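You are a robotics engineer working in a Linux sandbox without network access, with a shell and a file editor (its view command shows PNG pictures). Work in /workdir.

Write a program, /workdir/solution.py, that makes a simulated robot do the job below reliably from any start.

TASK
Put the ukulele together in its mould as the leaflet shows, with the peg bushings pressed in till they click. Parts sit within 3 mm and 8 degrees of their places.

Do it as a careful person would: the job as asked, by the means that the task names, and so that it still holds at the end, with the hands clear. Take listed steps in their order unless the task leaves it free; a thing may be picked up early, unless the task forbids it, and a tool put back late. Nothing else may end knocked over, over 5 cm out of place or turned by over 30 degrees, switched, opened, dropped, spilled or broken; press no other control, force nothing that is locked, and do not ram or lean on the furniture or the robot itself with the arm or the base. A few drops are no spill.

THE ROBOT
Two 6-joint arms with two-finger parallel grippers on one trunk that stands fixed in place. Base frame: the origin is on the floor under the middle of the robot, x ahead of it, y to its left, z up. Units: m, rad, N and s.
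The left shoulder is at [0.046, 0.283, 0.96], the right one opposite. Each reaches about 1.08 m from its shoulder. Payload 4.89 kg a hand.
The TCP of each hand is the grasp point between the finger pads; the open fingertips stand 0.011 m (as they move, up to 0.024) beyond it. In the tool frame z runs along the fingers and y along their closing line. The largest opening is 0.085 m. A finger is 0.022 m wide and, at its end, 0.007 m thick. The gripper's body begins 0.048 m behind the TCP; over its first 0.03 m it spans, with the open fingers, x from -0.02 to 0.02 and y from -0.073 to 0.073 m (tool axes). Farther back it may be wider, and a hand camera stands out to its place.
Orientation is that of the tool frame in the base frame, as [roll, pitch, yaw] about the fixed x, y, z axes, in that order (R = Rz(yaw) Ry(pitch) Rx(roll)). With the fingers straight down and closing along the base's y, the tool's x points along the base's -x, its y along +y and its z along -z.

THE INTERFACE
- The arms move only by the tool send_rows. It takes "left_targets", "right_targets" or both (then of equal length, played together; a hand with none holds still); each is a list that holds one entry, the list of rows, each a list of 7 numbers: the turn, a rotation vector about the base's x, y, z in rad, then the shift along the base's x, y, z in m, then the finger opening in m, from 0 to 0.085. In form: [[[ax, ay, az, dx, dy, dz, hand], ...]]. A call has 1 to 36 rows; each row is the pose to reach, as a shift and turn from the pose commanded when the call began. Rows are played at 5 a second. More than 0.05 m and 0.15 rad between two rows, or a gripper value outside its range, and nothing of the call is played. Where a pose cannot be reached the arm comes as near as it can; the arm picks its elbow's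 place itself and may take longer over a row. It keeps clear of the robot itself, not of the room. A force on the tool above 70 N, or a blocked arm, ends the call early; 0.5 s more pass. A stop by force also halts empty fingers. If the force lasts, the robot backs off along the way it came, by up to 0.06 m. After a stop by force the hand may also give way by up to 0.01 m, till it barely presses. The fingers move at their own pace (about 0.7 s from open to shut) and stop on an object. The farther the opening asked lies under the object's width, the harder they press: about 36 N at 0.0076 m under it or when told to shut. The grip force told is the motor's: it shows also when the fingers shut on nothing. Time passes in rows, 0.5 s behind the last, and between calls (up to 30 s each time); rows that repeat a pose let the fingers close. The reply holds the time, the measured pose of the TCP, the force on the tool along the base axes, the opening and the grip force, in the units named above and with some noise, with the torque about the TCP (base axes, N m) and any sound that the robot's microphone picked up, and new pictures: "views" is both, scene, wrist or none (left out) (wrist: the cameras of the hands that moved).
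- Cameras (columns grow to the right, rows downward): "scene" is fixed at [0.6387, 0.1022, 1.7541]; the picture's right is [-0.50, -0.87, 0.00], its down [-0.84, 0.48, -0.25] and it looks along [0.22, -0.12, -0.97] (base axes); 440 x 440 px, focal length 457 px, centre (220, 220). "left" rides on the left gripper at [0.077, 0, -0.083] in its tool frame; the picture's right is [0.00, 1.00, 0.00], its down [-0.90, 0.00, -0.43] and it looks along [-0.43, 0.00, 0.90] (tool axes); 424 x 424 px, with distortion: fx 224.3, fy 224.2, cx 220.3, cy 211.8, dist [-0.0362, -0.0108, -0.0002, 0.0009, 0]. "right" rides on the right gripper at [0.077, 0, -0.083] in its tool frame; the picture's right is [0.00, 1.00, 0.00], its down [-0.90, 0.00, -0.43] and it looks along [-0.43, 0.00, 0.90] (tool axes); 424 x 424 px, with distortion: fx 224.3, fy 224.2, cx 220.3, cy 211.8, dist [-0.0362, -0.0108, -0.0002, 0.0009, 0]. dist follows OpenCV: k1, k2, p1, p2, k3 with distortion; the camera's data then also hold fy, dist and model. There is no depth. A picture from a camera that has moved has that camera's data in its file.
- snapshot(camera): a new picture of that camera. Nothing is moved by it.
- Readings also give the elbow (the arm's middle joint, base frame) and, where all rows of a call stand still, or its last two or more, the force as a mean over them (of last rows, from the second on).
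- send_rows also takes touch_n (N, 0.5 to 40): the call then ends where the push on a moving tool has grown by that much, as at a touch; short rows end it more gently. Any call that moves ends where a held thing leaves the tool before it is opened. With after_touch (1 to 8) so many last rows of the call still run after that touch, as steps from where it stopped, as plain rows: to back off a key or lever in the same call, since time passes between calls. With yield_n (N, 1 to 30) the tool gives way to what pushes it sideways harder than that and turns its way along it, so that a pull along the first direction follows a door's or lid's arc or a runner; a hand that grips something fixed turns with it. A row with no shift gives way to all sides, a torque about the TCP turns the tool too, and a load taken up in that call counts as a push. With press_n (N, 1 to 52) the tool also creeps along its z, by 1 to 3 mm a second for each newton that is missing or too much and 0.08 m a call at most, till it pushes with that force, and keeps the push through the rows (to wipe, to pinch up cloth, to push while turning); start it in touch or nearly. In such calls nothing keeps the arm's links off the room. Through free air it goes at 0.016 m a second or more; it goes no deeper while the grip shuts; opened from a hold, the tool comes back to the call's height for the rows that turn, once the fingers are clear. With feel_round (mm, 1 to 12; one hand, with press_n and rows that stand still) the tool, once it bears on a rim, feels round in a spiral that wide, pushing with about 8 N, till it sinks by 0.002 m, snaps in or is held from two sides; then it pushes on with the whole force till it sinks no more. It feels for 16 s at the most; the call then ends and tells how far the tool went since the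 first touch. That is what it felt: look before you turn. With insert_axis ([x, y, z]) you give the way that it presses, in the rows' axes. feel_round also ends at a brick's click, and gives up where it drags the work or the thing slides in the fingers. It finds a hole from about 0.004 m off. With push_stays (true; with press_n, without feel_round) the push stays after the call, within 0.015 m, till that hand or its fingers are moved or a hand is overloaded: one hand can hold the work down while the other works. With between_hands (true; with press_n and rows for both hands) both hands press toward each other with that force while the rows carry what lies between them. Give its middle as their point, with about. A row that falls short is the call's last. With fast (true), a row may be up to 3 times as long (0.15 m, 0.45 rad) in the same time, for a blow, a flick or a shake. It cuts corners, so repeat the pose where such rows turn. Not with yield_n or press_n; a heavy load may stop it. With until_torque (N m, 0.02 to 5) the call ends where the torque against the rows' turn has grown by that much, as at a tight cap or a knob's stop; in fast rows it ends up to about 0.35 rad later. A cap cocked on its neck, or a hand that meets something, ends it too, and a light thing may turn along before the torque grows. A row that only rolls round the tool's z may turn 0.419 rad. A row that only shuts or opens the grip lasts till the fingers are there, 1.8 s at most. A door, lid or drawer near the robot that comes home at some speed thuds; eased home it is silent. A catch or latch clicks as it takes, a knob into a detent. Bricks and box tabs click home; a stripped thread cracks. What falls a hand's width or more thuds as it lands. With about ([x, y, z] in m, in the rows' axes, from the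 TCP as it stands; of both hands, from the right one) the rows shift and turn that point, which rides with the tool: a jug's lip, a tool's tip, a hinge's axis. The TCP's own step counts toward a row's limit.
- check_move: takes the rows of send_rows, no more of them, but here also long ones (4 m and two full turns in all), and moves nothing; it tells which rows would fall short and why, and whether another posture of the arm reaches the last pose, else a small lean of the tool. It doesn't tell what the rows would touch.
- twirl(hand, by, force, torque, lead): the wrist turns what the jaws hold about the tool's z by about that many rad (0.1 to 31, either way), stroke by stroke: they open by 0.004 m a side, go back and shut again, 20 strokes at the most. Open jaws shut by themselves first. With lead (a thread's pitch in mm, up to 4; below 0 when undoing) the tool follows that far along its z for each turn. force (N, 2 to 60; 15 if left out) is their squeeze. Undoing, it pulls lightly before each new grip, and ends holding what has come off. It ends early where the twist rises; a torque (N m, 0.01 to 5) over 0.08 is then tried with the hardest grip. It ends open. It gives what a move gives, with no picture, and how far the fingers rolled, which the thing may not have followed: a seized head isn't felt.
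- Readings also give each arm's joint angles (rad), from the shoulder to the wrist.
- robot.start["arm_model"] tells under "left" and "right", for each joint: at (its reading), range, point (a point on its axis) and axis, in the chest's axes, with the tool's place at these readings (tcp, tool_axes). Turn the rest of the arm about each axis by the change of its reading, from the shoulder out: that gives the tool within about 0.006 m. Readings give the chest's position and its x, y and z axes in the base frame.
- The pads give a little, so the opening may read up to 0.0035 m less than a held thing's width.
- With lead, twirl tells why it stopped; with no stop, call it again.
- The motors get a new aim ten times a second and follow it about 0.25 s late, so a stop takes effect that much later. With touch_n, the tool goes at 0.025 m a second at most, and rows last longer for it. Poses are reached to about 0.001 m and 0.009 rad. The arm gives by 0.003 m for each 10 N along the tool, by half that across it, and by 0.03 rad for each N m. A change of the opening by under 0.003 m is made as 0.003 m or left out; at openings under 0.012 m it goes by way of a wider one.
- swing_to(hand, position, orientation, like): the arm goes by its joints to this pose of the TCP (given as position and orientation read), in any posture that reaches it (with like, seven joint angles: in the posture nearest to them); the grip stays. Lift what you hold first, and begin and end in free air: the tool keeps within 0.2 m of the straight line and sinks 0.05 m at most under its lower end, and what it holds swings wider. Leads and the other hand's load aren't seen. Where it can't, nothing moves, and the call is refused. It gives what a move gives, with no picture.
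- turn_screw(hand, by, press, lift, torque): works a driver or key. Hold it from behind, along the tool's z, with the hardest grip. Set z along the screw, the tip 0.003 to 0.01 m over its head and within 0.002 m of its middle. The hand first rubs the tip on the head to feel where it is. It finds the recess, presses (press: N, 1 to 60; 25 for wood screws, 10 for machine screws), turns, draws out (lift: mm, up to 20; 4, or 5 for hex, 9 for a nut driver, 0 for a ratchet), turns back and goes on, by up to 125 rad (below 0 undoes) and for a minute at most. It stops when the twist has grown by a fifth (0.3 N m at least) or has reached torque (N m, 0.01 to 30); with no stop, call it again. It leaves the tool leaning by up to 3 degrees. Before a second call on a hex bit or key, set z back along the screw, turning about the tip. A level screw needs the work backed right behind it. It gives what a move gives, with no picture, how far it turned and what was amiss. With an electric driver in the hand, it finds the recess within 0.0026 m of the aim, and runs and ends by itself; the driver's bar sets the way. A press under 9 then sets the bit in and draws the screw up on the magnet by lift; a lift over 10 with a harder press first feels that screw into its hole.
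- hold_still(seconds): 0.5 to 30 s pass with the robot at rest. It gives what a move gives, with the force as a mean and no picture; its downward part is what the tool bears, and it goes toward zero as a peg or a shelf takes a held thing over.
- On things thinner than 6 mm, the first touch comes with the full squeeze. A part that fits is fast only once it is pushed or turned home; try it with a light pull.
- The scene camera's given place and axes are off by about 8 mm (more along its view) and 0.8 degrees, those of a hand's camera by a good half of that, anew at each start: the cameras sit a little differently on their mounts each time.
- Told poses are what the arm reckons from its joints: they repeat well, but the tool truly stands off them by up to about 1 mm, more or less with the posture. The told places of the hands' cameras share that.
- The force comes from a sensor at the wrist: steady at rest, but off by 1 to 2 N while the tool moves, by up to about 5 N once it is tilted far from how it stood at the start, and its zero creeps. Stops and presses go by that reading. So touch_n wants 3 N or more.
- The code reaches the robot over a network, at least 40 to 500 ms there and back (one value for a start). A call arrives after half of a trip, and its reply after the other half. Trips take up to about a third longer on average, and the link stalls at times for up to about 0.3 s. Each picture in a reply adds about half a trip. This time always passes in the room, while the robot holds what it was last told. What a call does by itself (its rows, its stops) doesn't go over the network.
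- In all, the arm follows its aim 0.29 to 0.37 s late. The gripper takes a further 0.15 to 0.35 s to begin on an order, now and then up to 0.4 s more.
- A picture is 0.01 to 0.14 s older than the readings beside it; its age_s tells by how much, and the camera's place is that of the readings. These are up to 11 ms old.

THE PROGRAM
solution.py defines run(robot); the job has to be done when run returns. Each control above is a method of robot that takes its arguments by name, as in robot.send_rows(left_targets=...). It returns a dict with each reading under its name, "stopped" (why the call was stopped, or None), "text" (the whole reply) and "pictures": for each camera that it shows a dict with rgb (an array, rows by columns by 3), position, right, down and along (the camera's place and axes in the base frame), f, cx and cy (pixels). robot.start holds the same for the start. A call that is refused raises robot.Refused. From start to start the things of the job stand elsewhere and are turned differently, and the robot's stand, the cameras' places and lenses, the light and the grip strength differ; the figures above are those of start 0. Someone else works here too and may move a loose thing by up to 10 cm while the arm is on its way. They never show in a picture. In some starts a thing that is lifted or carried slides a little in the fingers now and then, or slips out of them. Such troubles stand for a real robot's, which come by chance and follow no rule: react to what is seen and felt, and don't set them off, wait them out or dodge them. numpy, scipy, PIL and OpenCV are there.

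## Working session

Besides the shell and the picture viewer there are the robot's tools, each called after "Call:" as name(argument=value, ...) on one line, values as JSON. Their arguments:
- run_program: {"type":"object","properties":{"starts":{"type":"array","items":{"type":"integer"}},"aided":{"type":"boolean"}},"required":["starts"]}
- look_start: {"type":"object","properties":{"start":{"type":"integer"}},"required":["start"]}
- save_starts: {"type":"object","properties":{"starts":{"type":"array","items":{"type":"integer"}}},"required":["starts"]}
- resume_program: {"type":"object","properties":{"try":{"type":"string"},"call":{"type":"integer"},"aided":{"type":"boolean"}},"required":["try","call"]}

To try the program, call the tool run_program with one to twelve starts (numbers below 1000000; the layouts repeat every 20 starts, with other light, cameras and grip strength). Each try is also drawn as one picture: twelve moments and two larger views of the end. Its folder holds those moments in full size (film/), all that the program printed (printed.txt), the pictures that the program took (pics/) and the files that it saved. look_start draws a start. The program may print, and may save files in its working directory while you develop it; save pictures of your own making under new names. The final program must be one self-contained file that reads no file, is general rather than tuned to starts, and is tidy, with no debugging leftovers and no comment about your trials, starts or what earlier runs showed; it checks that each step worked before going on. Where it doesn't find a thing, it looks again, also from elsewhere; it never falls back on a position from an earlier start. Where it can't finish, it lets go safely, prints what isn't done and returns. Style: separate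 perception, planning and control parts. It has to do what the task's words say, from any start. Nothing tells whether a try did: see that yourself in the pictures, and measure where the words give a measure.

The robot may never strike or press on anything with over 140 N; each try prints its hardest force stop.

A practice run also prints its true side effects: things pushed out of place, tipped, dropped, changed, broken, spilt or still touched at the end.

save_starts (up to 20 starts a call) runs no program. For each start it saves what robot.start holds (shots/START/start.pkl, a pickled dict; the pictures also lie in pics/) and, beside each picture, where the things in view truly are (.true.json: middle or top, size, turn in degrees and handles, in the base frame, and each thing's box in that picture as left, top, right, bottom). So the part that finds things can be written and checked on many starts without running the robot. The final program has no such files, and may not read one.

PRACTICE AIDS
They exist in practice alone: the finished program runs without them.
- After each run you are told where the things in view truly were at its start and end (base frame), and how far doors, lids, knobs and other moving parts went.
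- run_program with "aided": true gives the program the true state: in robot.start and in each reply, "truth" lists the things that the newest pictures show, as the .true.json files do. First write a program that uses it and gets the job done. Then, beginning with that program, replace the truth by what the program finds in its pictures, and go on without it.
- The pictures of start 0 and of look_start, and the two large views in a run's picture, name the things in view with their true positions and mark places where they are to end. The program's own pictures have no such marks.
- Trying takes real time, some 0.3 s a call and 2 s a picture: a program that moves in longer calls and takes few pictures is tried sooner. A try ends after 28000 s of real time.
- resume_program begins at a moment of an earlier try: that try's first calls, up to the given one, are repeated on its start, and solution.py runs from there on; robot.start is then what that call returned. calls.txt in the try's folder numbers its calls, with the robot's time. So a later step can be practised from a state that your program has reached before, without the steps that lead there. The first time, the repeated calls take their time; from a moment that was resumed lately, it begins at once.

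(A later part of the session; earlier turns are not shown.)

```bash
cd /workdir/dev; cat src/o_grips.py; cat rec.py; cat cs.py; cat m1.py
```

```text
RELEASE_GAP = 6 * MM
STEP_BACK = 0.022


@dataclass(eq=False)
class Grip:
    """A way to hold a part: the pinch, the tool's pose in the part's frame and a cost for a poor bite."""
    pinch: Pinch
    tool: Pose
    cost: float = 0.0

    def __post_init__(self):
        self.point, self.width = np.array(self.pinch.point) * MM, self.pinch.width * MM
        self.opening = min(self.width + self.pinch.gap * MM, WIDEST)
        self.slack = min(self.width + RELEASE_GAP, WIDEST)

    def lean(self, pose):
        return np.arccos(-0.999999 * (pose.R[2] @ self.tool.R[:, 2]))

    def suits(self, pose):
        """Whether, with the part in this pose, the tool comes from above and closes about level."""
        _, across, along = pose.R[2] @ self.tool.R
        return along < -0.45 and abs(across) < 0.25

    @cached_property
    def awkwardness(self):
        """Low if, with the part upright, the tool stands steeply and the camera has the best view of it."""
        sight = np.arccos(unit(self.tool(CAMERA_MOUNT.p) - self.point)[2]) / DEG
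        return ((sight - self.pinch.sight) / 20) ** 2 + (self.lean(Pose()) / (30 * DEG)) ** 2 + self.pinch.cost + self.cost


@dataclass
class Plan:
    """Which hand takes a part to the goal and how; if the other hand fetches it, with what grip and where they meet."""
    side: str
    grip: Grip
    goal: Pose
    fetch: Grip | None = None
    meeting: Pose | None = None


@dataclass
class Sweep:
    """Which hand slides a part along the bench, by what poses, and whether it drags it by its top."""
    side: str
    poses: list
    drags: bool


def other_side(side):
    return "left" if side == "right" else "right"


def closing_lines(pinch):
    if pinch.closing is None:
        return [heading(angle) for angle in np.arange(0, 360, 15) * DEG]
    return [pinch.closing, -pinch.closing]


def pinching(point, R, width, depth):
    """The tool pose that has the point well inside the pads, whose lowest corner is depth under it."""
    inset = min(depth / (abs(R[2, 0]) + abs(R[2, 2])), FINGER_WIDTH / 2)
    return Pose(point - R @ [-np.sign(R[2, 0]) * (FINGER_WIDTH / 2 - inset), 0, fingertip(width) - inset], R)


def grips_from_above(kind, pose, shallow=1.0):
    """All usual grips by which the part may be taken as it lies."""
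    for pinch in kind.pinches:
        point = pose(np.array(pinch.point) * MM)
        for closing in closing_lines(pinch):
            across = pose.R @ closing
            if abs(across[2]) < (0.5 if kind.is_long else 0.2):
                down = unit(across * across[2] - Z)
                for lean in np.arange(-46, 47, 4) * DEG:
                    along = turn(across * lean) @ down
                    R = np.c_[cross(across, along), across, along]
                    tool = pinching(point, R, pinch.width * MM, pinch.depth * shallow * MM)
                    yield Grip(pinch, pose.inv @ tool)


@lru_cache(maxsize=None)
def side_grips(kind):
    """The grips from all round that a part which has fallen over is turned by. The pads touch only its pinch."""
    grips = []
    for pinch in kind.side_pinches:
        point, width = np.array(pinch.point) * MM, pinch.width * MM
        for across, angle, x, inset in product(closing_lines(pinch), np.arange(0, 360, 5) * DEG,
                                               (0, 5.5, -5.5, 8.5, -8.5), (4, 2) if kind.is_round else (4, 2, 1)):
            along = turn(across * angle) @ -Z
            R = np.c_[cross(across, along), across, along]
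            tool = Pose(point - R @ [x * MM, 0, fingertip(width) - inset * MM], R)
            body = tool.inv(part_cloud(kind))
            wide = body[np.abs(body[:, 1]) > width / 2 + 0.3 * MM]
            if not np.any((np.abs(wide[:, 0]) < FINGER_WIDTH / 2 + 0.5 * MM) & (wide[:, 2] < fingertip(width) + 0.5 * MM)):
                grips.append(Grip(pinch, tool, 6 / inset + abs(x) / 10))
    return grips


def contact(points, opening):
    """How the pads meet points in the tool's frame: their middle and width, the lesser bite and how askew it is."""
    insets = np.minimum(FINGER_WIDTH / 2 - np.abs(points[:, 0]), fingertip(opening) - points[:, 2])
    points, insets = points[insets > -1.2 * MM], insets[insets > -1.2 * MM]
    low, high = points[:, 1].min(initial=1), points[:, 1].max(initial=-1)
    if high - low < 2.5 * MM:
        return 0, 0, 0, 0
    sides = points[:, 1] < low + 0.8 * MM, points[:, 1] > high - 0.8 * MM
    x, y, z = points[sides[1]].mean(0) - points[sides[0]].mean(0)
    return (low + high) / 2, high - low, min(insets[side].max() for side in sides), np.hypot(x, z) / y


def rough_closings(kind, pose):
    """Closing lines along the part's axes, level or partly tilted with them, and for a short part all level ones."""
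    lines = [unit(axis * (1, 1, share)) for axis in pose.R.T if abs(axis[2]) < 0.75
             for share in ((0, 0.4, 0.7) if abs(axis[2]) > 0.15 else (0,))]
    lines += [] if kind.is_long else [heading(angle) for angle in np.arange(0, 180, 15) * DEG]
    return lines + [-line for line in lines]


def rough_grips(kind, pose, relief):
    """Grips by any two opposite sides or corners, as deep as there is room. They get a part out of a tight spot."""
    points, gap = pose(cloud(kind.pieces, 1.2 * MM + kind.radius / 100)), 5
    for across, share in product(rough_closings(kind, pose), (0, 0.2, -0.2, 0.38, -0.38)):
        up = unit(Z - across * across[2])
        frame = Pose(pose(kind.middle), np.c_[cross(across, up), across, up])
        along, _, heights = frame.inv(points).T
        place = share * np.ptp(along)
        heights = heights[np.abs(along - place) < 5 * MM]
        if not len(heights) or 0 < abs(place) < 6 * MM:
            continue
        depth = np.clip(np.ptp(heights) - 0.7 * MM, MM, 0.02)
        point = frame(np.array([place, 0, heights.max() - 0.3 * depth]))
        for lean in np.arange(-45, 46, 6) * DEG:
            along = turn(across * lean) @ -up
            R = np.c_[cross(across, along), across, along]
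            middle, width, _, _ = contact(pinching(point, R, 0, 0.7 * depth).inv(points), 0)
            if 0 < width < WIDEST - gap * MM:
                pinch = Pinch(pose.inv(point + across * middle) / MM, across @ pose.R, width / MM, gap=gap, steady=False)
                tool = pinching(point + across * middle, R, width, 0.7 * depth)
                tool = tool.shifted(up / up[2] * max(0.0, overlap(tool, (width, width + gap * MM), relief) + 0.2 * MM))
                middle, _, bite, skew = contact(tool.inv(points), width)
                if bite > 0.8 * MM and skew < 0.7 and abs(middle) < 2 * MM:
                    yield Grip(pinch, pose.inv @ tool, 5 * abs(share) + 6 * MM / min(bite, 4 * MM) + 6 * skew)


def pinched(grip, tool):
    """The tool's pose in the part's frame once the closing pads have centred and squared the part."""
    R = tool.R
    if grip.pinch.closing is not None:
        R = turn_between(R[:, 1], grip.tool.R[:, 1]) @ R
    lever = tool.inv(grip.point) * (1, 0, 1)
    return Pose(grip.point - R @ lever, R)


def stepped_back(tool, rise, back=STEP_BACK):
    """The pose from which the camera sees what was between the fingers."""
    return tool.shifted(way_out(tool) * rise - back * ahead(tool))


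def backed(tool, distance):
    return tool.shifted(-tool.R[:, 2] * distance)


def overlap(tool, openings, relief, own=None, room=4):
    """How much higher the hand has to stay to clear the relief; infinite if it meets the part's own."""
    most = -np.inf
    for opening in openings:
        fingers, rest = map(tool, hand_cloud(round(opening / MM)))
        if own and own.clearance(rest, room) < room * MM:
            return np.inf
        most = max(most, 0.4 * MM - relief.clearance(fingers, 1), room * MM - relief.clearance(rest, room))
    return most


def strain(model, tool, rise, reserve=1.0):
    """How far the wrist is from its usual spin; infinite if this pose or the view of it is out of reach."""
    if not model.reaches(tool, tool.shifted(way_out(tool) * rise), stepped_back(tool, rise + 0.01), reserve=reserve):
        return np.inf
    return 0.4 * abs(model.posture(tool)[5] + 2.6)


def seats_of(step, host):
    """The poses that the part may take in its host."""
    turns = step.kind.turns or 24
    return [host @ step.seat @ Pose(R=turn(Z * 2 * np.pi * k / turns)) for k in range(turns)]


def crowding(relief, places):
    """How much stands about each place that is higher than it."""
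    return sum(weight * np.clip(relief.height(places, margin) - places[..., 2], 0, most)
               for margin, most, weight in ((15, 0.02, 15), (30, 0.003, 300), (45, 0.04, 4), (80, 0.04, 3)))


def free_place(bench, relief, model):
    """The most open place on the bench that is near to an arm."""
    places = bench.places(np.arange(-370, 240, 10), np.arange(-255, -100, 10))
    return places[np.argmin(crowding(relief, places) + np.linalg.norm(places - model.base, axis=1))]


def landing(kind, pose, ground):
    """How a part that is slid to this pose comes to lie: flat if it is borne all round, else as it is; None if it can't."""
    flat = laid_flat(kind, pose, ground)
    points = flat(part_cloud(kind))
    gaps = points[:, 2] - ground.height(points, -1)
    x, y, _ = (points[gaps < gaps.min() + 2.5 * MM] - flat(kind.middle)).T
    angles = np.sort(np.arctan2(y, x))
    if np.diff(np.r_[angles, angles[0] + 2 * np.pi]).max() < 160 * DEG:
        return flat.shifted(-Z * gaps.min())
    return pose if ground.clearance(pose(part_cloud(kind)), -2) > -2.5 * MM else None


def finger_ways(thing, step, drags):
    """Tool poses by which the shut fingers push a part from behind, or drag it by the middle or the front of its top."""
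    way = unit(step)
    frame = Pose(thing.middle * (1, 1, 0), np.c_[way, cross(Z, way), Z])
    points = frame.inv(thing.pose(part_cloud(thing.kind)))
    if drags:
        fore = points[points[:, 0] > points[:, 0].max() - min(thing.kind.radius / 3, 0.016)]
        places = [np.zeros(2)] * (not thing.kind.is_long) + [(fore.min(0) + fore.max(0))[:2] / 2]
    else:
        places = [np.array([points[np.abs(points[:, 1]) < 8 * MM, 0].min(), 0])]
    angles = np.arange(0, 360, 45) * DEG
    for place in places:
        distances = np.linalg.norm(points[:, :2] - place, axis=1)
        near = points[distances < distances.min() + 5 * MM, 2]
        for lean, azimuth, spin in product((5, 15, 25, 35, 45), angles, angles):
            R = leaning(azimuth, lean * DEG) @ turn(Z * spin)
            tips = hand_cloud(0)[0] @ R.T
            foot = tips[tips[:, 2] < tips[:, 2].min() + 0.5 * MM].mean(0)
            front = np.max((tips - foot)[tips[:, 2] - foot[2] < np.ptp(near) + MM] @ way)
            start = np.r_[place, near.max() - MM] if drags else np.r_[place - (front + 2 * MM, 0), near.min() + 1.2 * MM]
            yield Pose(frame(start) - foot, R)


class Planner:
    """Chooses how a part is held, so that the hand fits both where it lies and where it goes."""

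    def __init__(self, bench, models, thing, step, host):
        self.bench, self.models, self.thing, self.kind, self.step = bench, models, thing, thing.kind, step
        self.seats = seats_of(step, host)
        self.relief, self.tried = bench.relief(without=thing), bench.tried(thing)
        self.own, self.own_seated = (Relief(bench.floor, Thing(self.kind, pose).pieces) for pose in (thing.pose, self.seats[0]))
        for name in ("grips", "taking", "seating", "direct", "onward"):
            setattr(self, name, lru_cache(maxsize=None)(getattr(self, name)))

    def grips(self, pose):
        """Groups of the grips that may take the part in this pose, the likelier first."""
        usual = [list(grips_from_above(self.kind, pose, shallow)) for shallow in (1.0, 0.7)]
        return usual * (self.kind in BRACES or pose.tilt < 0.6) + [[grip for grip in side_grips(self.kind) if grip.suits(pose)]]

    def repeats(self, tool):
        """How often the tool has gone for the part in about this pose, in vain."""
        return sum(np.all(np.less(tool.apart(other), (8 * MM, 25 * DEG))) for other in self.tried)

    def taking(self, side, grip, pose):
        """The cost of taking the part in this pose. A pose that is only planned needs more reach to spare."""
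        tool, is_here = pose @ grip.tool, pose is self.thing.pose
        cost = strain(self.models[side], tool, 0.045, 1 if is_here else 3)
        if cost < np.inf and overlap(tool, (grip.width, grip.opening), self.relief, self.own if is_here else None) <= 0:
            return cost + 4 * is_here * self.repeats(tool)
        return np.inf

    def seating(self, side, grip):
        """The cost and the seat for the easiest way to put the part in with this grip."""
        if grip.lean(Pose()) > 61 * DEG or not grip.pinch.steady:
            return np.inf, None
        costs = [strain(self.models[side], seat @ grip.tool, self.step.entry * MM + 0.02) for seat in self.seats]
        for cost, seat in sorted(zip(costs, self.seats), key=lambda entry: entry[0]):
            if (cost < np.inf
                    and overlap(seat @ grip.tool, (grip.width, grip.slack), self.relief, self.own_seated) <= self.step.early * MM
                    and (self.kind not in BRACES or plan_rocking(self.models[side], self.kind, seat.shifted(X * 3 * MM), grip))):
                return cost + grip.awkwardness, seat
        return np.inf, None

    def direct(self, pose):
        """The best plan that takes the part from this pose to its seat, or None."""
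        best, lowest = None, np.inf
        for grips in self.grips(pose):
            for grip, side in product(sorted(grips, key=lambda grip: grip.awkwardness), self.models):
                if grip.pinch.steady and grip.lean(Pose()) < 61 * DEG and grip.awkwardness < lowest:
                    if (cost := self.taking(side, grip, pose)) < lowest:
                        effort, seat = self.seating(side, grip)
                        if cost + effort < lowest:
                            best, lowest = Plan(side, grip, seat), cost + effort
            if best:
                return best
        return self.two_handed(pose) if self.kind in BRACES else None

    def two_handed(self, pose):
        """A plan in which one hand fetches the part and hands it to the other."""
        upright = list(grips_from_above(self.kind, Pose()))
        for side in ("right", "left"):
            firsts = [(cost, grip) for grip in self.grips(pose)[0] if (cost := self.taking(other_side(side), grip, pose)) < np.inf]
            seconds = [(*self.seating(side, grip), grip) for grip in upright if firsts]
            pairs = [(a + b, fetch, grip, seat) for a, fetch in firsts for b, seat, grip in seconds
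                     if b < np.inf and abs(fetch.point[1] - grip.point[1]) > 0.035]
            for _, fetch, grip, seat in sorted(pairs, key=lambda pair: pair[0]):
                if hands_apart(fetch, grip) and (meeting := self.meeting(side, fetch, grip)):
                    return Plan(side, grip, seat, fetch, meeting)
< truncated lines 301-423 >
...taker, distance_upper_bound=0.02)[0].min() > 0.016


# ---- dev: recorder, state, overlays
import pickle, time, traceback, os, sys
from PIL import Image, ImageDraw
np.set_printoptions(suppress=True, linewidth=200, precision=2)
class Recorder:
    def __init__(self, robot, base=0):
        self.robot, self.start, self.Refused, self.log, self.base, self.t = robot, robot.start, robot.Refused, [], base, 0
    def __getattr__(self, name):
        def call(**kw):
            reply = getattr(self.robot, name)(**kw)
            with open('log.pkls', 'ab') as f: pickle.dump((name, kw, reply), f)
            self.log.append((name, kw, {k: v for k, v in reply.items() if k != 'pictures'})); self.t = reply.get('t', self.t)
            extra = [l for l in reply['text'].split('\n') if not l.startswith(('t:', 'left', 'right', 'chest')) and l.strip()]
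            extra = [l for l in extra if 'as much as was asked' not in l and 'picture' not in l.lower() and not l.startswith('stops so far')]
            if extra and name != 'snapshot': say('   !', ' '.join(extra)[:300])
            return reply
        return call
    @property
    def n(self): return self.base + len(self.log)
    def save(self):
        pickle.dump(self.start, open('start.pkl', 'wb'))
OUT = []; ROBOT = [None]
def say(*a):
    line = ' '.join(str(x) for x in a); OUT.append(line); open('trace.txt', 'a').write(line + '\n')
KINDS = {k.name: k for k in Bench.SEARCH_ORDER + [MOULD, NECK.stand]}
KINDS['riser'], KINDS['riser2'] = SOUNDBOARD.stand, FRETBOARD.stand
def pack(o):
    if isinstance(o, Kind): return ('#kind', 'riser2' if o is FRETBOARD.stand else o.name)
    if isinstance(o, Picture): return ('#album', {k: pack(v) for k, v in o.__dict__.items() if k not in ('log', 'rgb')}, o.rgb.astype(np.uint8))
    if isinstance(o, Recorder): return ('#robot',)
    if type(o).__name__ in ('Pose', 'Arm', 'Kinematics', 'Bench', 'Thing', 'Job'):
        return ('#obj', type(o).__name__, {k: pack(v) for k, v in o.__dict__.items() if k not in ('reply', 'hold', 'tries')})
    if isinstance(o, dict): return {pack(k): pack(v) for k, v in o.items()}
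    if isinstance(o, list): return [pack(v) for v in o]
    return o
def unpack(o, robot):
    if isinstance(o, tuple) and o and isinstance(o[0], str) and o[0].startswith('#'):
        if o[0] == '#kind': return KINDS[o[1]]
        if o[0] == '#robot': return robot
        if o[0] == '#album':
            x = object.__new__(Picture); x.__dict__.update(unpack(o[1], robot)); x.rgb = np.float32(o[2]); x.log = np.log(cv2.GaussianBlur(x.rgb, (0, 0), 0.6) + 12); return x
        x = object.__new__(globals()[o[1]]); x.hold = None; x.free_moves = 0; x.holds = x.astray = x.confirmed = False
        x.__dict__.update({k: unpack(v, robot) for k, v in o[2].items()})
        if o[1] == 'Bench' and not hasattr(x, 'homes'):
            old = x.things; x.__init__(x.mould); x.things = []
            for t in old: x.add(t) if not t.seated else x.things.append(t)
        if o[1] == 'Bench': x.tries = []; x.__dict__.setdefault('shades', {})
        if o[1] == 'Job':
            x.models = {s: a.model for s, a in x.arms.items()}
            for m in x.models.values(): m.floor = x.bench.floor
        return x
    if isinstance(o, dict): return {unpack(k, robot): unpack(v, robot) for k, v in o.items()}
    if isinstance(o, list): return [unpack(v, robot) for v in o]
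    return o
FITS = []
def overlay_image(pic, shape, pose, size=330):
    placed = pic.camera.inv @ pose; e = shape(placed.inv.p); al = pic.pixels(placed(e.point))
    al = al[np.all((al > 0) & (al < 424), 1)]
    e = e.only(pic.shows(pic.pixels(placed(e.point)))); at = np.zeros((0, 2)); ok = []
    if len(e.point):
        at, n = pic.normals(e, placed); off, w = pic.find_edges(at, n, e.tint, 1.5); ok = (abs(off) < .8) & (w > .2)
    if not len(al): al = np.array([[0, 0], [423, 423.]])
    c, r = (al.min(0) + al.max(0)) / 2, max(np.ptp(al, axis=0).max() / 2 + 8, 26); s = size / (2 * r)
    M = np.array([[s, 0, size / 2 - s * c[0]], [0, s, size / 2 - s * c[1]]])
    o = cv2.warpAffine(pic.rgb, M, (size, size), flags=cv2.INTER_CUBIC)
    im = Image.fromarray((255 * (np.clip(o, 0, 255) / 255) ** .7).astype(np.uint8)); d = ImageDraw.Draw(im)
    for p, k in zip(at @ M[:, :2].T + M[:, 2], ok): d.ellipse([p[0] - 1, p[1] - 1, p[0] + 1, p[1] + 1], fill=(0, 255, 255) if k else (255, 0, 255))
    return im
_refit = refit
def refit(shape, pose, pivot, pictures, prior, spans=(4, 2.5, 1.5, 1.5), start=None):
    out, fit = _refit(shape, pose, pivot, pictures, prior, spans, start)
    who = sys._getframe(1).f_code.co_name
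    if who.startswith(('measure', 'relocate')):
        say('  ', who, fit.values * 1e3, 'm%.2f a%.2f n%d' % (fit.match, agreement(pictures[-1], shape, out), fit.seen))
        for pic in pictures:
            im = overlay_image(pic, shape, out); ImageDraw.Draw(im).text((2, 2), '%s %.2f' % (who, fit.match), fill='yellow'); FITS.append(im)
    return out, fit
def flush(name):
    if FITS:
        M = Image.new('RGB', (330 * min(len(FITS), 5), 330 * ((len(FITS) + 4) // 5)))
        for k, im in enumerate(FITS): M.paste(im, (330 * (k % 5), 330 * (k // 5)))
        M.save(name + '.png'); FITS.clear()
_feel, _settle, _fingers = Arm.feel, Arm.settle, Arm.fingers
def feel(self, step, force=3.0, pace=0.004):
    p = self.pose; r = _feel(self, step, force, pace)
    say('   feel', force, 'asked %.1f' % (step[2] * 1e3), 'went', (self.pose.p - p.p) * 1e3, r, 'F', self.force, 'w', self.opening, *['h %.2f' % (1e3 * (self.pose(hand_cloud(8)[0])[:, 2].min() - s(BUSHING.corners)[:, 2].max())) for s in ROBOT[1:]]); return r
def settle(self, target, keys, play, along=None):
    n = self.robot.n; _settle(self, target, keys, play, along)
    say('   settle', self.robot.n - n, ((self.pose(keys) - target(keys)) * 1e3).ravel())
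def fingers(self, opening):
    _fingers(self, opening); say('   fingers', round(opening * 1e3, 1), self.opening * 1e3, 'F', self.force)
Arm.feel, Arm.settle, Arm.fingers = feel, settle, fingers
def begin(robot, state=None):
    robot = ROBOT[0] = Recorder(robot)
    if state:
        n, o = pickle.load(open(state, 'rb')); robot.base = n
        return robot, unpack(o, robot)
    job = Job(robot); job.survey()
    say('missing', [k.name for k in Bench.SEARCH_ORDER if job.bench.missing(k)])
    return robot, job
def checkpoint(robot, job, k):
    pickle.dump((robot.n, pack(job)), open('state%02d.pkl' % k, 'wb'))
_round = Arm.feel_round
def feel_round(self, *a, **k):
    p = self.pose; t = self.robot.t; _round(self, *a, **k); say('   round', a, 'went', (self.pose.p - p.p) * 1e3, 'F', self.force, 'dt %.1f' % (self.robot.t - t))
Arm.feel_round = feel_round
_push = Arm.push
def push(self, *a, **k):
    p = self.pose; r = _push(self, *a, **k); say('   push', a[:2], 'went', (self.pose.p - p.p) * 1e3, 'F', self.force, r); return r
Arm.push = push
_lower = Job.lower
def lower(self, step, seat, width):
    r = _lower(self, step, seat, width); say('   lower', r, seat.inv(self.hold.pose.p) * 1e3); return r
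Job.lower = lower

def gd(g, pose):
    T = pose @ g.tool; return '%s %s w%d lean%.0f az%.0f' % ('A' if T.R[2, 0] > 0 else 'B', np.round(g.tool.inv(g.point)[0] * 1e3) if g.cost else np.round(g.pinch.point[:2]), g.pinch.width, np.degrees(np.arccos(-.99999*T.R[2, 2])), np.degrees(bearing(T.R[:, 2])))
def pd(t): return '%s %s yaw%.1f up%s' % (t.kind.name, (t.middle * 1e3).round(1), np.degrees(bearing(t.pose.R[:, 1])) - 90, t.pose.R[2].round(2))
_fit = Job.fit
def fit(self, step, thing, host, plan):
    say('  plan', plan.side, pd(thing), '|', gd(plan.fetch or plan.grip, thing.pose), '|', gd(plan.grip, plan.goal), 'call', self.robot.n); _fit(self, step, thing, host, plan)
Job.fit = fit
_ferry, _shove = Job.ferry, Job.shove
def td(T): return 'lean%.0f az%.0f' % (np.degrees(np.arccos(-.99999*T.R[2, 2])), np.degrees(bearing(T.R[:, 2])))
def ferry(self, arm, brace, plan):
    say('  ferry', pd(brace), td(plan.tool), 'roll%.0f' % np.degrees(np.arcsin(abs(plan.tool.R[2, 1]))), 'call', self.robot.n); _ferry(self, arm, brace, plan)
def shove(self, arm, brace, poses, drags=False):
    say('  drag' if drags else '  shove', arm.side, pd(brace), td(poses[0]), (poses[-1].p - poses[0].p) * 1e3, 'call', self.robot.n); _shove(self, arm, brace, poses, drags)
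Job.ferry, Job.shove = ferry, shove
_sight = Job.sight
def sight(self):
    before = self.hold.pose; kind = self.hold.thing.kind; arm = self.hold.arm
    try: return _sight(self)
    finally:
        after = self.hold.pose; T = [t for t in self.robot.log[-1][2].get('truth', []) if kind.name.split()[-1] in t['name']]
        m0, m1 = before(kind.middle), after(kind.middle); T = sorted(T, key=lambda t: np.linalg.norm(t['centre'] - m0))[:1]
        say('   sight moved', (m1 - m0) * 1e3, np.degrees(turn_vector(after.R @ before.R.T)), *[('truth', np.round((t['centre'] - m1) * 1e3, 1).tolist(), t['tilt'], round(np.degrees(after.tilt))) for t in T])
Job.sight = sight

CASES = []
_look = Arm.look
def look(self):
    p = _look(self); p.call = len(self.robot.log) - 1; return p
Arm.look = look
def frozen(o):
    if isinstance(o, Picture): return ('#pic', getattr(o, 'call', None), pack(o.camera), pack(o.tool), o.opening, np.packbits(o.clear))
    if isinstance(o, Bench): return ('#obj', 'Bench', {k: pack([] if k == 'album' else v) for k, v in o.__dict__.items() if k != 'tries'})
    if isinstance(o, Step): return ('#step', o.kind.name, o.place)
    if isinstance(o, list): return [frozen(v) for v in o]
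    if isinstance(o, Shape) or callable(o) and not isinstance(o, Pose): return None
    return pack(o)
def cased(f):
    def g(*a):
        n = len(CASES); args = [frozen(v) for v in a]; r = f(*a); CASES.append((f.__name__, STEP[0], args, pack(r))); return r
    g.__name__ = f.__name__; return g
STEP = [0]
measure_held, measure_host, measure_seated, relocate = map(cased, (measure_held, measure_host, measure_seated, relocate))
_save = Recorder.save
def save(self):
    _save(self); pickle.dump(CASES, open('cases.pkl', 'wb'))
Recorder.save = save
def truth_of(robot, kind, near):
    T = [t for m, _, r in robot.log[-6:] if m == 'snapshot' for t in r.get('truth', []) if kind.name.split()[-1] in t['name'].split()[-1]]
    return [(np.round(np.array(t['centre']) * 1e3).tolist(), t['yaw'], t['tilt']) for t in sorted(T, key=lambda t: np.linalg.norm((t['centre'] - near)[:2]))[:1]]
_rediscover = rediscover
def rediscover(pictures, kind, bench, last, seat, reach, propped=False):
    t0 = time.process_time(); r = _rediscover(pictures, kind, bench, last, seat, reach, propped); around = last(kind.middle)
    CASES.append(('rediscover', STEP[0], [frozen(pictures), pack(kind), pack(bench.things), pack(last), pack(seat), reach, propped], pack(r[1])))
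    say('   found %.2f' % r[0], r[1] and pd(r[1]), r[1] and r[1].astray, 'TRUTH', truth_of(ROBOT[0], kind, r[1].middle if r[1] else around), 'around', around * 1e3, 'cpu %.0f' % (time.process_time() - t0), 'call', ROBOT[0].n)
    if r[1]:
        im = overlay_image(pictures[0], r[1].shape, r[1].pose); ImageDraw.Draw(im).text((2, 2), 'found %.2f' % r[0], fill='yellow'); FITS.append(im)
    return r
_pinch = Job.pinch
def pinch(self, arm, *a):
    _pinch(self, arm, *a); self.robot.pinched = (self.robot.t, arm.pose.p)
Job.pinch = pinch
_let_go = Job.let_go
def let_go(self, planner):
    t, p = self.robot.__dict__.get('pinched', (0, 0)); arm = self.arms[self.working]
    if self.hold and not self.hold.arm.holds: say('  SLIP', planner.kind.name, 'after %.1f s' % (self.robot.t - t), (arm.held_at.p - p) * 1e3, 'call', self.robot.n)
    return _let_go(self, planner)
Job.let_go = let_go
_detour = Planner.detour
def detour(self):
    t0 = time.process_time(); plan = _detour(self)
    say('  detour', pd(self.thing), plan and (plan.side, gd(plan.grip, self.thing.pose), gd(plan.grip, plan.goal), pd(Thing(self.kind, plan.goal))), 'cpu %.0f' % (time.process_time() - t0)); return plan
Planner.detour = detour
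_rock = Job.rock_in
def rock_in(self, step, seat, short):
    r = _rock(self, step, seat, short); say('   rock', r, seat.inv(self.hold.pose.p) * 1e3); return r
Job.rock_in = rock_in
_press_home = Job.press_home
def press_home(self, arm, seat):
    ROBOT[1:] = [seat]
    try: _press_home(self, arm, seat)
    finally: del ROBOT[1:]
Job.press_home = press_home
exec(open('/workdir/dev/tk.py').read())
_r=open('/workdir/dev/rec.py').read()
exec(_r[_r.index('class Recorder'):_r.index('FITS = []')]); exec(_r[_r.index('def gd('):_r.index('_fit = Job.fit')])
def loadjob(fn):
    n,o=pickle.load(open(fn,'rb')); return unpack(o,None)
STEPS=leaflet()
def load_log(d):
    if os.path.exists(d+'/log.pkl'): return pickle.load(open(d+'/log.pkl','rb'))[1]
    L=[]
    with open(d+'/log.pkls','rb') as f:
        while True:
            try: L.append(pickle.load(f))
            except EOFError: return L
def thaw(o,log):
    if isinstance(o,tuple) and o and isinstance(o[0],str):
        if o[0]=='#pic':
            r=log[o[1]][2]; d=list(r['pictures'].values())[0]; p=Picture(d,unpack(o[2],None),unpack(o[3],None),o[4]); p.clear=np.unpackbits(o[5])[:424*424].reshape(424,424).copy(); p.truth=r.get('truth',[]); p.call=o[1]; return p
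        if o[0]=='#step': return [s for s in STEPS if s.kind.name==o[1] and (s.kind is NUT or np.allclose(s.place,o[2],atol=1.5))][0]
    if isinstance(o,list): return [thaw(v,log) for v in o]
    return unpack(o,None)
def cases(pattern,name,steps,first=False):
    for d in sorted(glob.glob(f'/workdir/runs/{pattern}')):
        if not os.path.exists(d+'/cases.pkl'): continue
        C=[c for c in pickle.load(open(d+'/cases.pkl','rb')) if c[0]==name and c[1] in steps]
        if first: C=[c for i,c in enumerate(C) if i==0 or C[i-1][1]!=c[1]]
        if C:
            log=load_log(d)
            for c in C: yield d.split('start')[-1]+':%d'%c[1],thaw(c[2],log),unpack(c[3],None)
def logpic(job,log,k):
    """snapshot k of a log as a calibrated picture"""
    m,kw,r=log[k]; s=kw['camera']; a=job.arms[s]; d=r['pictures'][s]
    w=[x[2][s+'_gripper_width'] for x in log[:k] if x[0]!='snapshot'][-1]
    p=Picture(d,None,told_pose(d).shifted(a.offset)@a.told_mount.inv,w); p.aim(a.mount); p.truth=r.get('truth',[]); p.call=k; return p
from PIL import Image, ImageDraw
exec(_r[_r.index('def overlay_image'):_r.index('_refit = refit')])
exec(open('/workdir/dev/cs.py').read())
job=loadjob(sys.argv[1]); b=job.bench
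r=b.relief()
xs,ys=np.arange(.62,1.14,.001),np.arange(.46,-.36,-.001)
P=np.stack(np.meshgrid(ys,xs[::-1]),-1)[...,::-1]
h=(r.height(P)-b.floor)/MM
im=cv2.applyColorMap(np.uint8(np.clip(h*3.3,0,255)),cv2.COLORMAP_TURBO)
im=cv2.resize(im,None,fx=1.5,fy=1.5,interpolation=cv2.INTER_NEAREST)
for x in np.arange(650,1140,50): cv2.putText(im,str(x),(0,int((1139-x)*1.5)),0,.4,(255,255,255))
for y in np.arange(-350,460,50): cv2.putText(im,str(y),(int((460-y)*1.5),770),0,.4,(255,255,255))
cv2.imwrite('/workdir/v/a.png',im)
```

```bash
cd /workdir/runs; for d in 047_start22[5-9] 047_start23[0-2] 046_start22[0-4]; do echo "== $d"; awk '/^STEP 15/{f=1} /^STEP 16/{f=0} f' $d/trace.txt | grep -E "feel|push|round|lower|PRINT" | tail -n +2 | cut -c1-110; done
```

```text
== 047_start225
   feel 4 asked -9.0 went [ 0.   0.  -1.9] True F [-0.6 -1.5  0.5] w 0.0032
   push (8.0, 8) went [ 0.   0.2 -0.1] F [-1.2 -1.7  7.7] 
   round (1,) went [-0.7 -0.5 -5.3] F [ 2.3 -1.2  7.8] dt 17.1
   push (8.0, 5) went [-0.4  0.  -0.2] F [ 2.1 -1.6  7.5] 
   push (1, 9) went [-0.3  0.7  0.2] F [ 0.7 -1.7  2.1] 
   lower True [-0.17 -1.44  0.24]
== 047_start226
   feel 4 asked -9.0 went [ 0.2  0.2 -2.3] True F [-0.6 -0.5  0.6] w 0.0028
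   push (8.0, 8) went [ 0.  -0.1 -0.3] F [-1.4 -1.4  7.7] 
   round (1,) went [-0.3  0.6 -3. ] F [-1.5 -0.8  7.5] dt 17.0
   push (8.0, 5) went [-0.1  0.   0. ] F [-1.1 -1.1  7.7] 
   push (1, 9) went [-0.1 -0.1  0.1] F [-0.2 -0.8  2. ] 
   lower True [-0.4  -0.31  1.96]
== 047_start227
   feel 4 asked -8.9 went [-0.1 -0.1 -1.1] True F [ 0.6 -0.9  0.3] w 0.0033
   push (8.0, 8) went [ 0.2  0.2 -0.1] F [-0.5 -1.2  7.5] 
   round (1,) went [-0.6 -0.1 -5.2] F [ 1.5 -0.4  8.5] dt 17.0
   push (8.0, 5) went [-0.1  0.   0. ] F [-0.8 -0.1  8.1] 
   push (1, 9) went [-0.3  0.   0.1] F [1.1 0.4 0.8] 
   lower True [0.   0.72 0.65]
== 047_start228
   feel 4 asked -8.9 went [ 0.1  0.  -2.1] True F [ 1.7 -0.6 -0.3] w 0.0026
   push (8.0, 8) went [ 0.   0.1 -1.9] F [ 0.1 -1.6  7.6] 
   round (1,) went [-0.4 -0.3 -1. ] F [ 4.2 -1.5  6.7] dt 17.2
   push (8.0, 5) went [-0.1  0.4 -0.1] F [ 0.9 -2.4  8.2] 
   push (1, 9) went [-0.5  0.   0. ] F [ 1.8 -1.  -0.3] 
   lower True [0.35 0.75 1.97]
== 047_start229
   feel 4 asked -9.0 went [-0.3 -0.3 -5.9] True F [-0.1  0.5  1.3] w 0.0028
   lower True [-0.35  0.21  1.72]
== 047_start230
   feel 4 asked -9.0 went [ 0.2  0.  -2.8] True F [ 1.   0.6 -0.1] w 0.0028
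   push (8.0, 8) went [ 0.2  0.1 -0.2] F [-1.   0.2  8.5] 
   round (1,) went [-0.1 -0.3 -2.7] F [-1.2 -3.3  6.3] dt 17.0
   push (8.0, 5) went [0.1 0.1 0. ] F [-1.1 -2.9  8. ] 
   push (1, 9) went [-0.6  0.3  0.1] F [ 1.5 -1.7  1.4] 
   lower True [ 0.22 -0.11  1.93]
== 047_start231
   feel 4 asked -9.0 went [ 0.2  0.  -2.6] True F [ 0.1 -0.1  1.8] w 0.0029
   push (8.0, 8) went [-0.4  0.  -1.3] F [-0.8 -0.8  7.2] 
   round (1,) went [ 0.1 -0.5 -1.5] F [1.6 1.2 9. ] dt 17.0
   push (8.0, 5) went [-0.1 -0.4  0. ] F [0.6 1.7 8.3] 
   push (1, 9) went [-0.1 -0.6  1. ] F [0.  0.2 1. ] 
   lower False [-1.62 -0.02  2.76]
   feel 15 asked 2.6 went [ 0.  -0.1  2.8] False F [-0.8 -0.3  1. ] w 0.0029
   feel 4 asked -9.0 went [ 0.1  0.1 -5.5] True F [0.1 0.1 2.6] w 0.0029
   lower True [ 0.16 -0.3   1.93]
== 047_start232
   feel 4 asked -8.9 went [-0.3 -0.2 -6.1] True F [0.8 1.9 0.9] w 0.0028
   lower True [-0.37 -0.18  0.58]
== 046_start220
PRINT saddle: the part slipped out of the fingers
   found 0.83 saddle [ 841.5 -135.4  752.1] yaw-266.8 up[-0.86  0.4  -0.32] True TRUTH [([842.0, -135.0, 751.0
   found 0.81 saddle [ 841.5 -135.4  752.2] yaw-86.7 up[-0.85 -0.4   0.34] True TRUTH [([842.0, -135.0, 751.0]
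   feel 4 asked -23.9 went [ -0.2   0.  -24.4] False F [ 1.4 -0.7  0.3] w 0.0163
   feel 15 asked 8.0 went [ 0.  -0.2  7.3] False F [ 0.5 -1.1 -0.4] w 0.0113
   feel 2.5 asked -13.6 went [ 0.4  0.3 -6.7] True F [ 0.9 -1.1  0.5] w 0.0113
   found 1.05 saddle [739.1 315.9 754.1] yaw-178.6 up[-1. -0.  0.] True TRUTH [([739.0, 317.0, 753.0], -90.0, 
   feel 4 asked -10.4 went [ -0.1   0.  -10.7] False F [-2.6  0.2  0.7] w 0.0593
   feel 15 asked 6.0 went [0.1 0.  6.6] False F [-2.1  0.4  0. ] w 0.0499
PRINT saddle: the arm fell short
PRINT saddle: the arm fell short
PRINT TROUBLE 15 the arm fell short
== 046_start221
PRINT saddle: the part slipped out of the fingers
   found 0.91 saddle [ 783.8 -194.3  760.2] yaw4.5 up[0. 0. 1.] True TRUTH [([784.0, -194.0, 759.0], 5.0, 0)] 
   feel 4 asked -11.2 went [ -0.3  -0.2 -11. ] False F [-0.2  1.2  0.2] w 0.012
   feel 15 asked 6.0 went [0.3 0.  6.2] False F [ 0.4  1.1 -0.6] w 0.0031
   feel 4 asked -9.0 went [ 0.2 -0.3 -2.7] True F [-0.6 -0.7 -2. ] w 0.0029
   push (8.0, 8) went [ 0.2  0.  -4.1] F [-0.8 -1.   8.2] 
   push (1, 9) went [0.1 0.  0.1] F [-0.1 -0.7  1.1] 
   lower True [-0.34 -0.28  0.93]
== 046_start222
PRINT saddle: the part slipped out of the fingers
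   found 0.98 saddle [ 858.6 -182.8  741.3] yaw-177.9 up[-1. -0.  0.] True TRUTH [([859.0, -184.0, 741.0], 174
   feel 4 asked -6.3 went [ 0.1  0.  -6.4] False F [-1.2 -0.5 -0.8] w 0.0551
PRINT saddle: the fingers missed the saddle
   found 0.96 saddle [ 859.2 -178.5  741.4] yaw0.5 up[-1.  0. -0.] True TRUTH [([860.0, -180.0, 741.0], -2.0, 
   feel 4 asked -13.0 went [  0.2   0.  -12.4] False F [-1.2 -0.5 -1.1] w 0.0551
PRINT saddle: the fingers missed the saddle
   found 0.98 saddle [ 859.8 -172.1  740.9] yaw0.1 up[-1.  0.  0.] True TRUTH [([860.0, -174.0, 741.0], -155.0
   feel 3.0 asked -17.0 went [ -0.2   0.1 -11. ] True F [-1.2  0.   0.2] w 0.0
   push (4, 8) went [-5.8 23.6 -0.5] F [-1.  -1.9  5. ] 
   push (1, 9) went [-0.8  0.8  0.4] F [-0.9 -0.4 -0.3] 
   found 1.00 saddle [ 853.4 -149.3  741.5] yaw-0.2 up[-1. -0. -0.] True TRUTH [([854.0, -151.0, 741.0], 0.0, 
   feel 4 asked -19.3 went [  0.1   0.2 -18.5] True F [-1.3  0.4 -0.5] w 0.0545
   feel 15 asked 6.0 went [ 0.  -0.2  5.4] False F [-1.6  0.2 -1.4] w 0.0502
   feel 2.5 asked -8.7 went [ 0.3  0.2 -6.6] True F [-1.  -0.2 -0.4] w 0.0502
   found 1.01 saddle [731.3 170.4 753. ] yaw-0.3 up[-1. -0. -0.] True TRUTH [([732.0, 169.0, 753.0], -90.0, 90
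   feel 4 asked -12.0 went [  0.1  -0.1 -11.9] False F [0.  3.7 1.8] w 0.0591
   feel 15 asked 6.0 went [ 0.  -0.1  6.2] False F [0.1 2.7 2.2] w 0.0502
   feel 2.5 asked -9.1 went [-0.2  0.1 -6.3] True F [0.3 3.1 2.9] w 0.0502
   found 0.96 saddle [729.3 319.1 756.8] yaw-179.8 up[0. 0. 1.] False TRUTH [([730.0, 318.0, 757.0], -180.0, 0
   feel 4 asked -11.2 went [ -0.5   0.6 -11. ] False F [-2.6  0.3 -1.6] w 0.0116
   feel 4 asked -9.0 went [ 0.1  0.4 -2.8] True F [ 0.  -0.2  0.5] w 0.0026
   push (8.0, 8) went [ 0.1  0.1 -0.1] F [-0.5 -0.1  8. ] 
   round (1,) went [-0.5  0.4 -5.2] F [-0.5 -1.5  8. ] dt 16.9
   push (8.0, 5) went [0.  0.2 0. ] F [-0.5 -1.5  7.8] 
   push (1, 9) went [-0.1 -0.1  0.1] F [-0.3 -0.4  2. ] 
   lower True [ 0.87  0.17 -0.23]
== 046_start223
   feel 4 asked -9.0 went [-0.1  0.2 -2.2] True F [ 0.4 -0.4 -0.4] w 0.0027
   push (8.0, 8) went [ 0.2  0.6 -4.8] F [ 0.8 -1.6  7.9] 
   push (1, 9) went [-0.2 -0.1  0.1] F [ 1.3 -0.9  1.7] 
   lower True [0.45 0.27 0.73]
== 046_start224
   feel 4 asked -9.1 went [ 0.1  0.3 -2.6] True F [-0.3  0.1 -0.6] w 0.0028
   push (8.0, 8) went [-0.1  0.4 -4.5] F [-0.9  1.2  7.2] 
   push (1, 9) went [0.1 0.  0. ] F [-0.8  1.3  0.7] 
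   lower True [ 0.62 -0.21  1.11]
```

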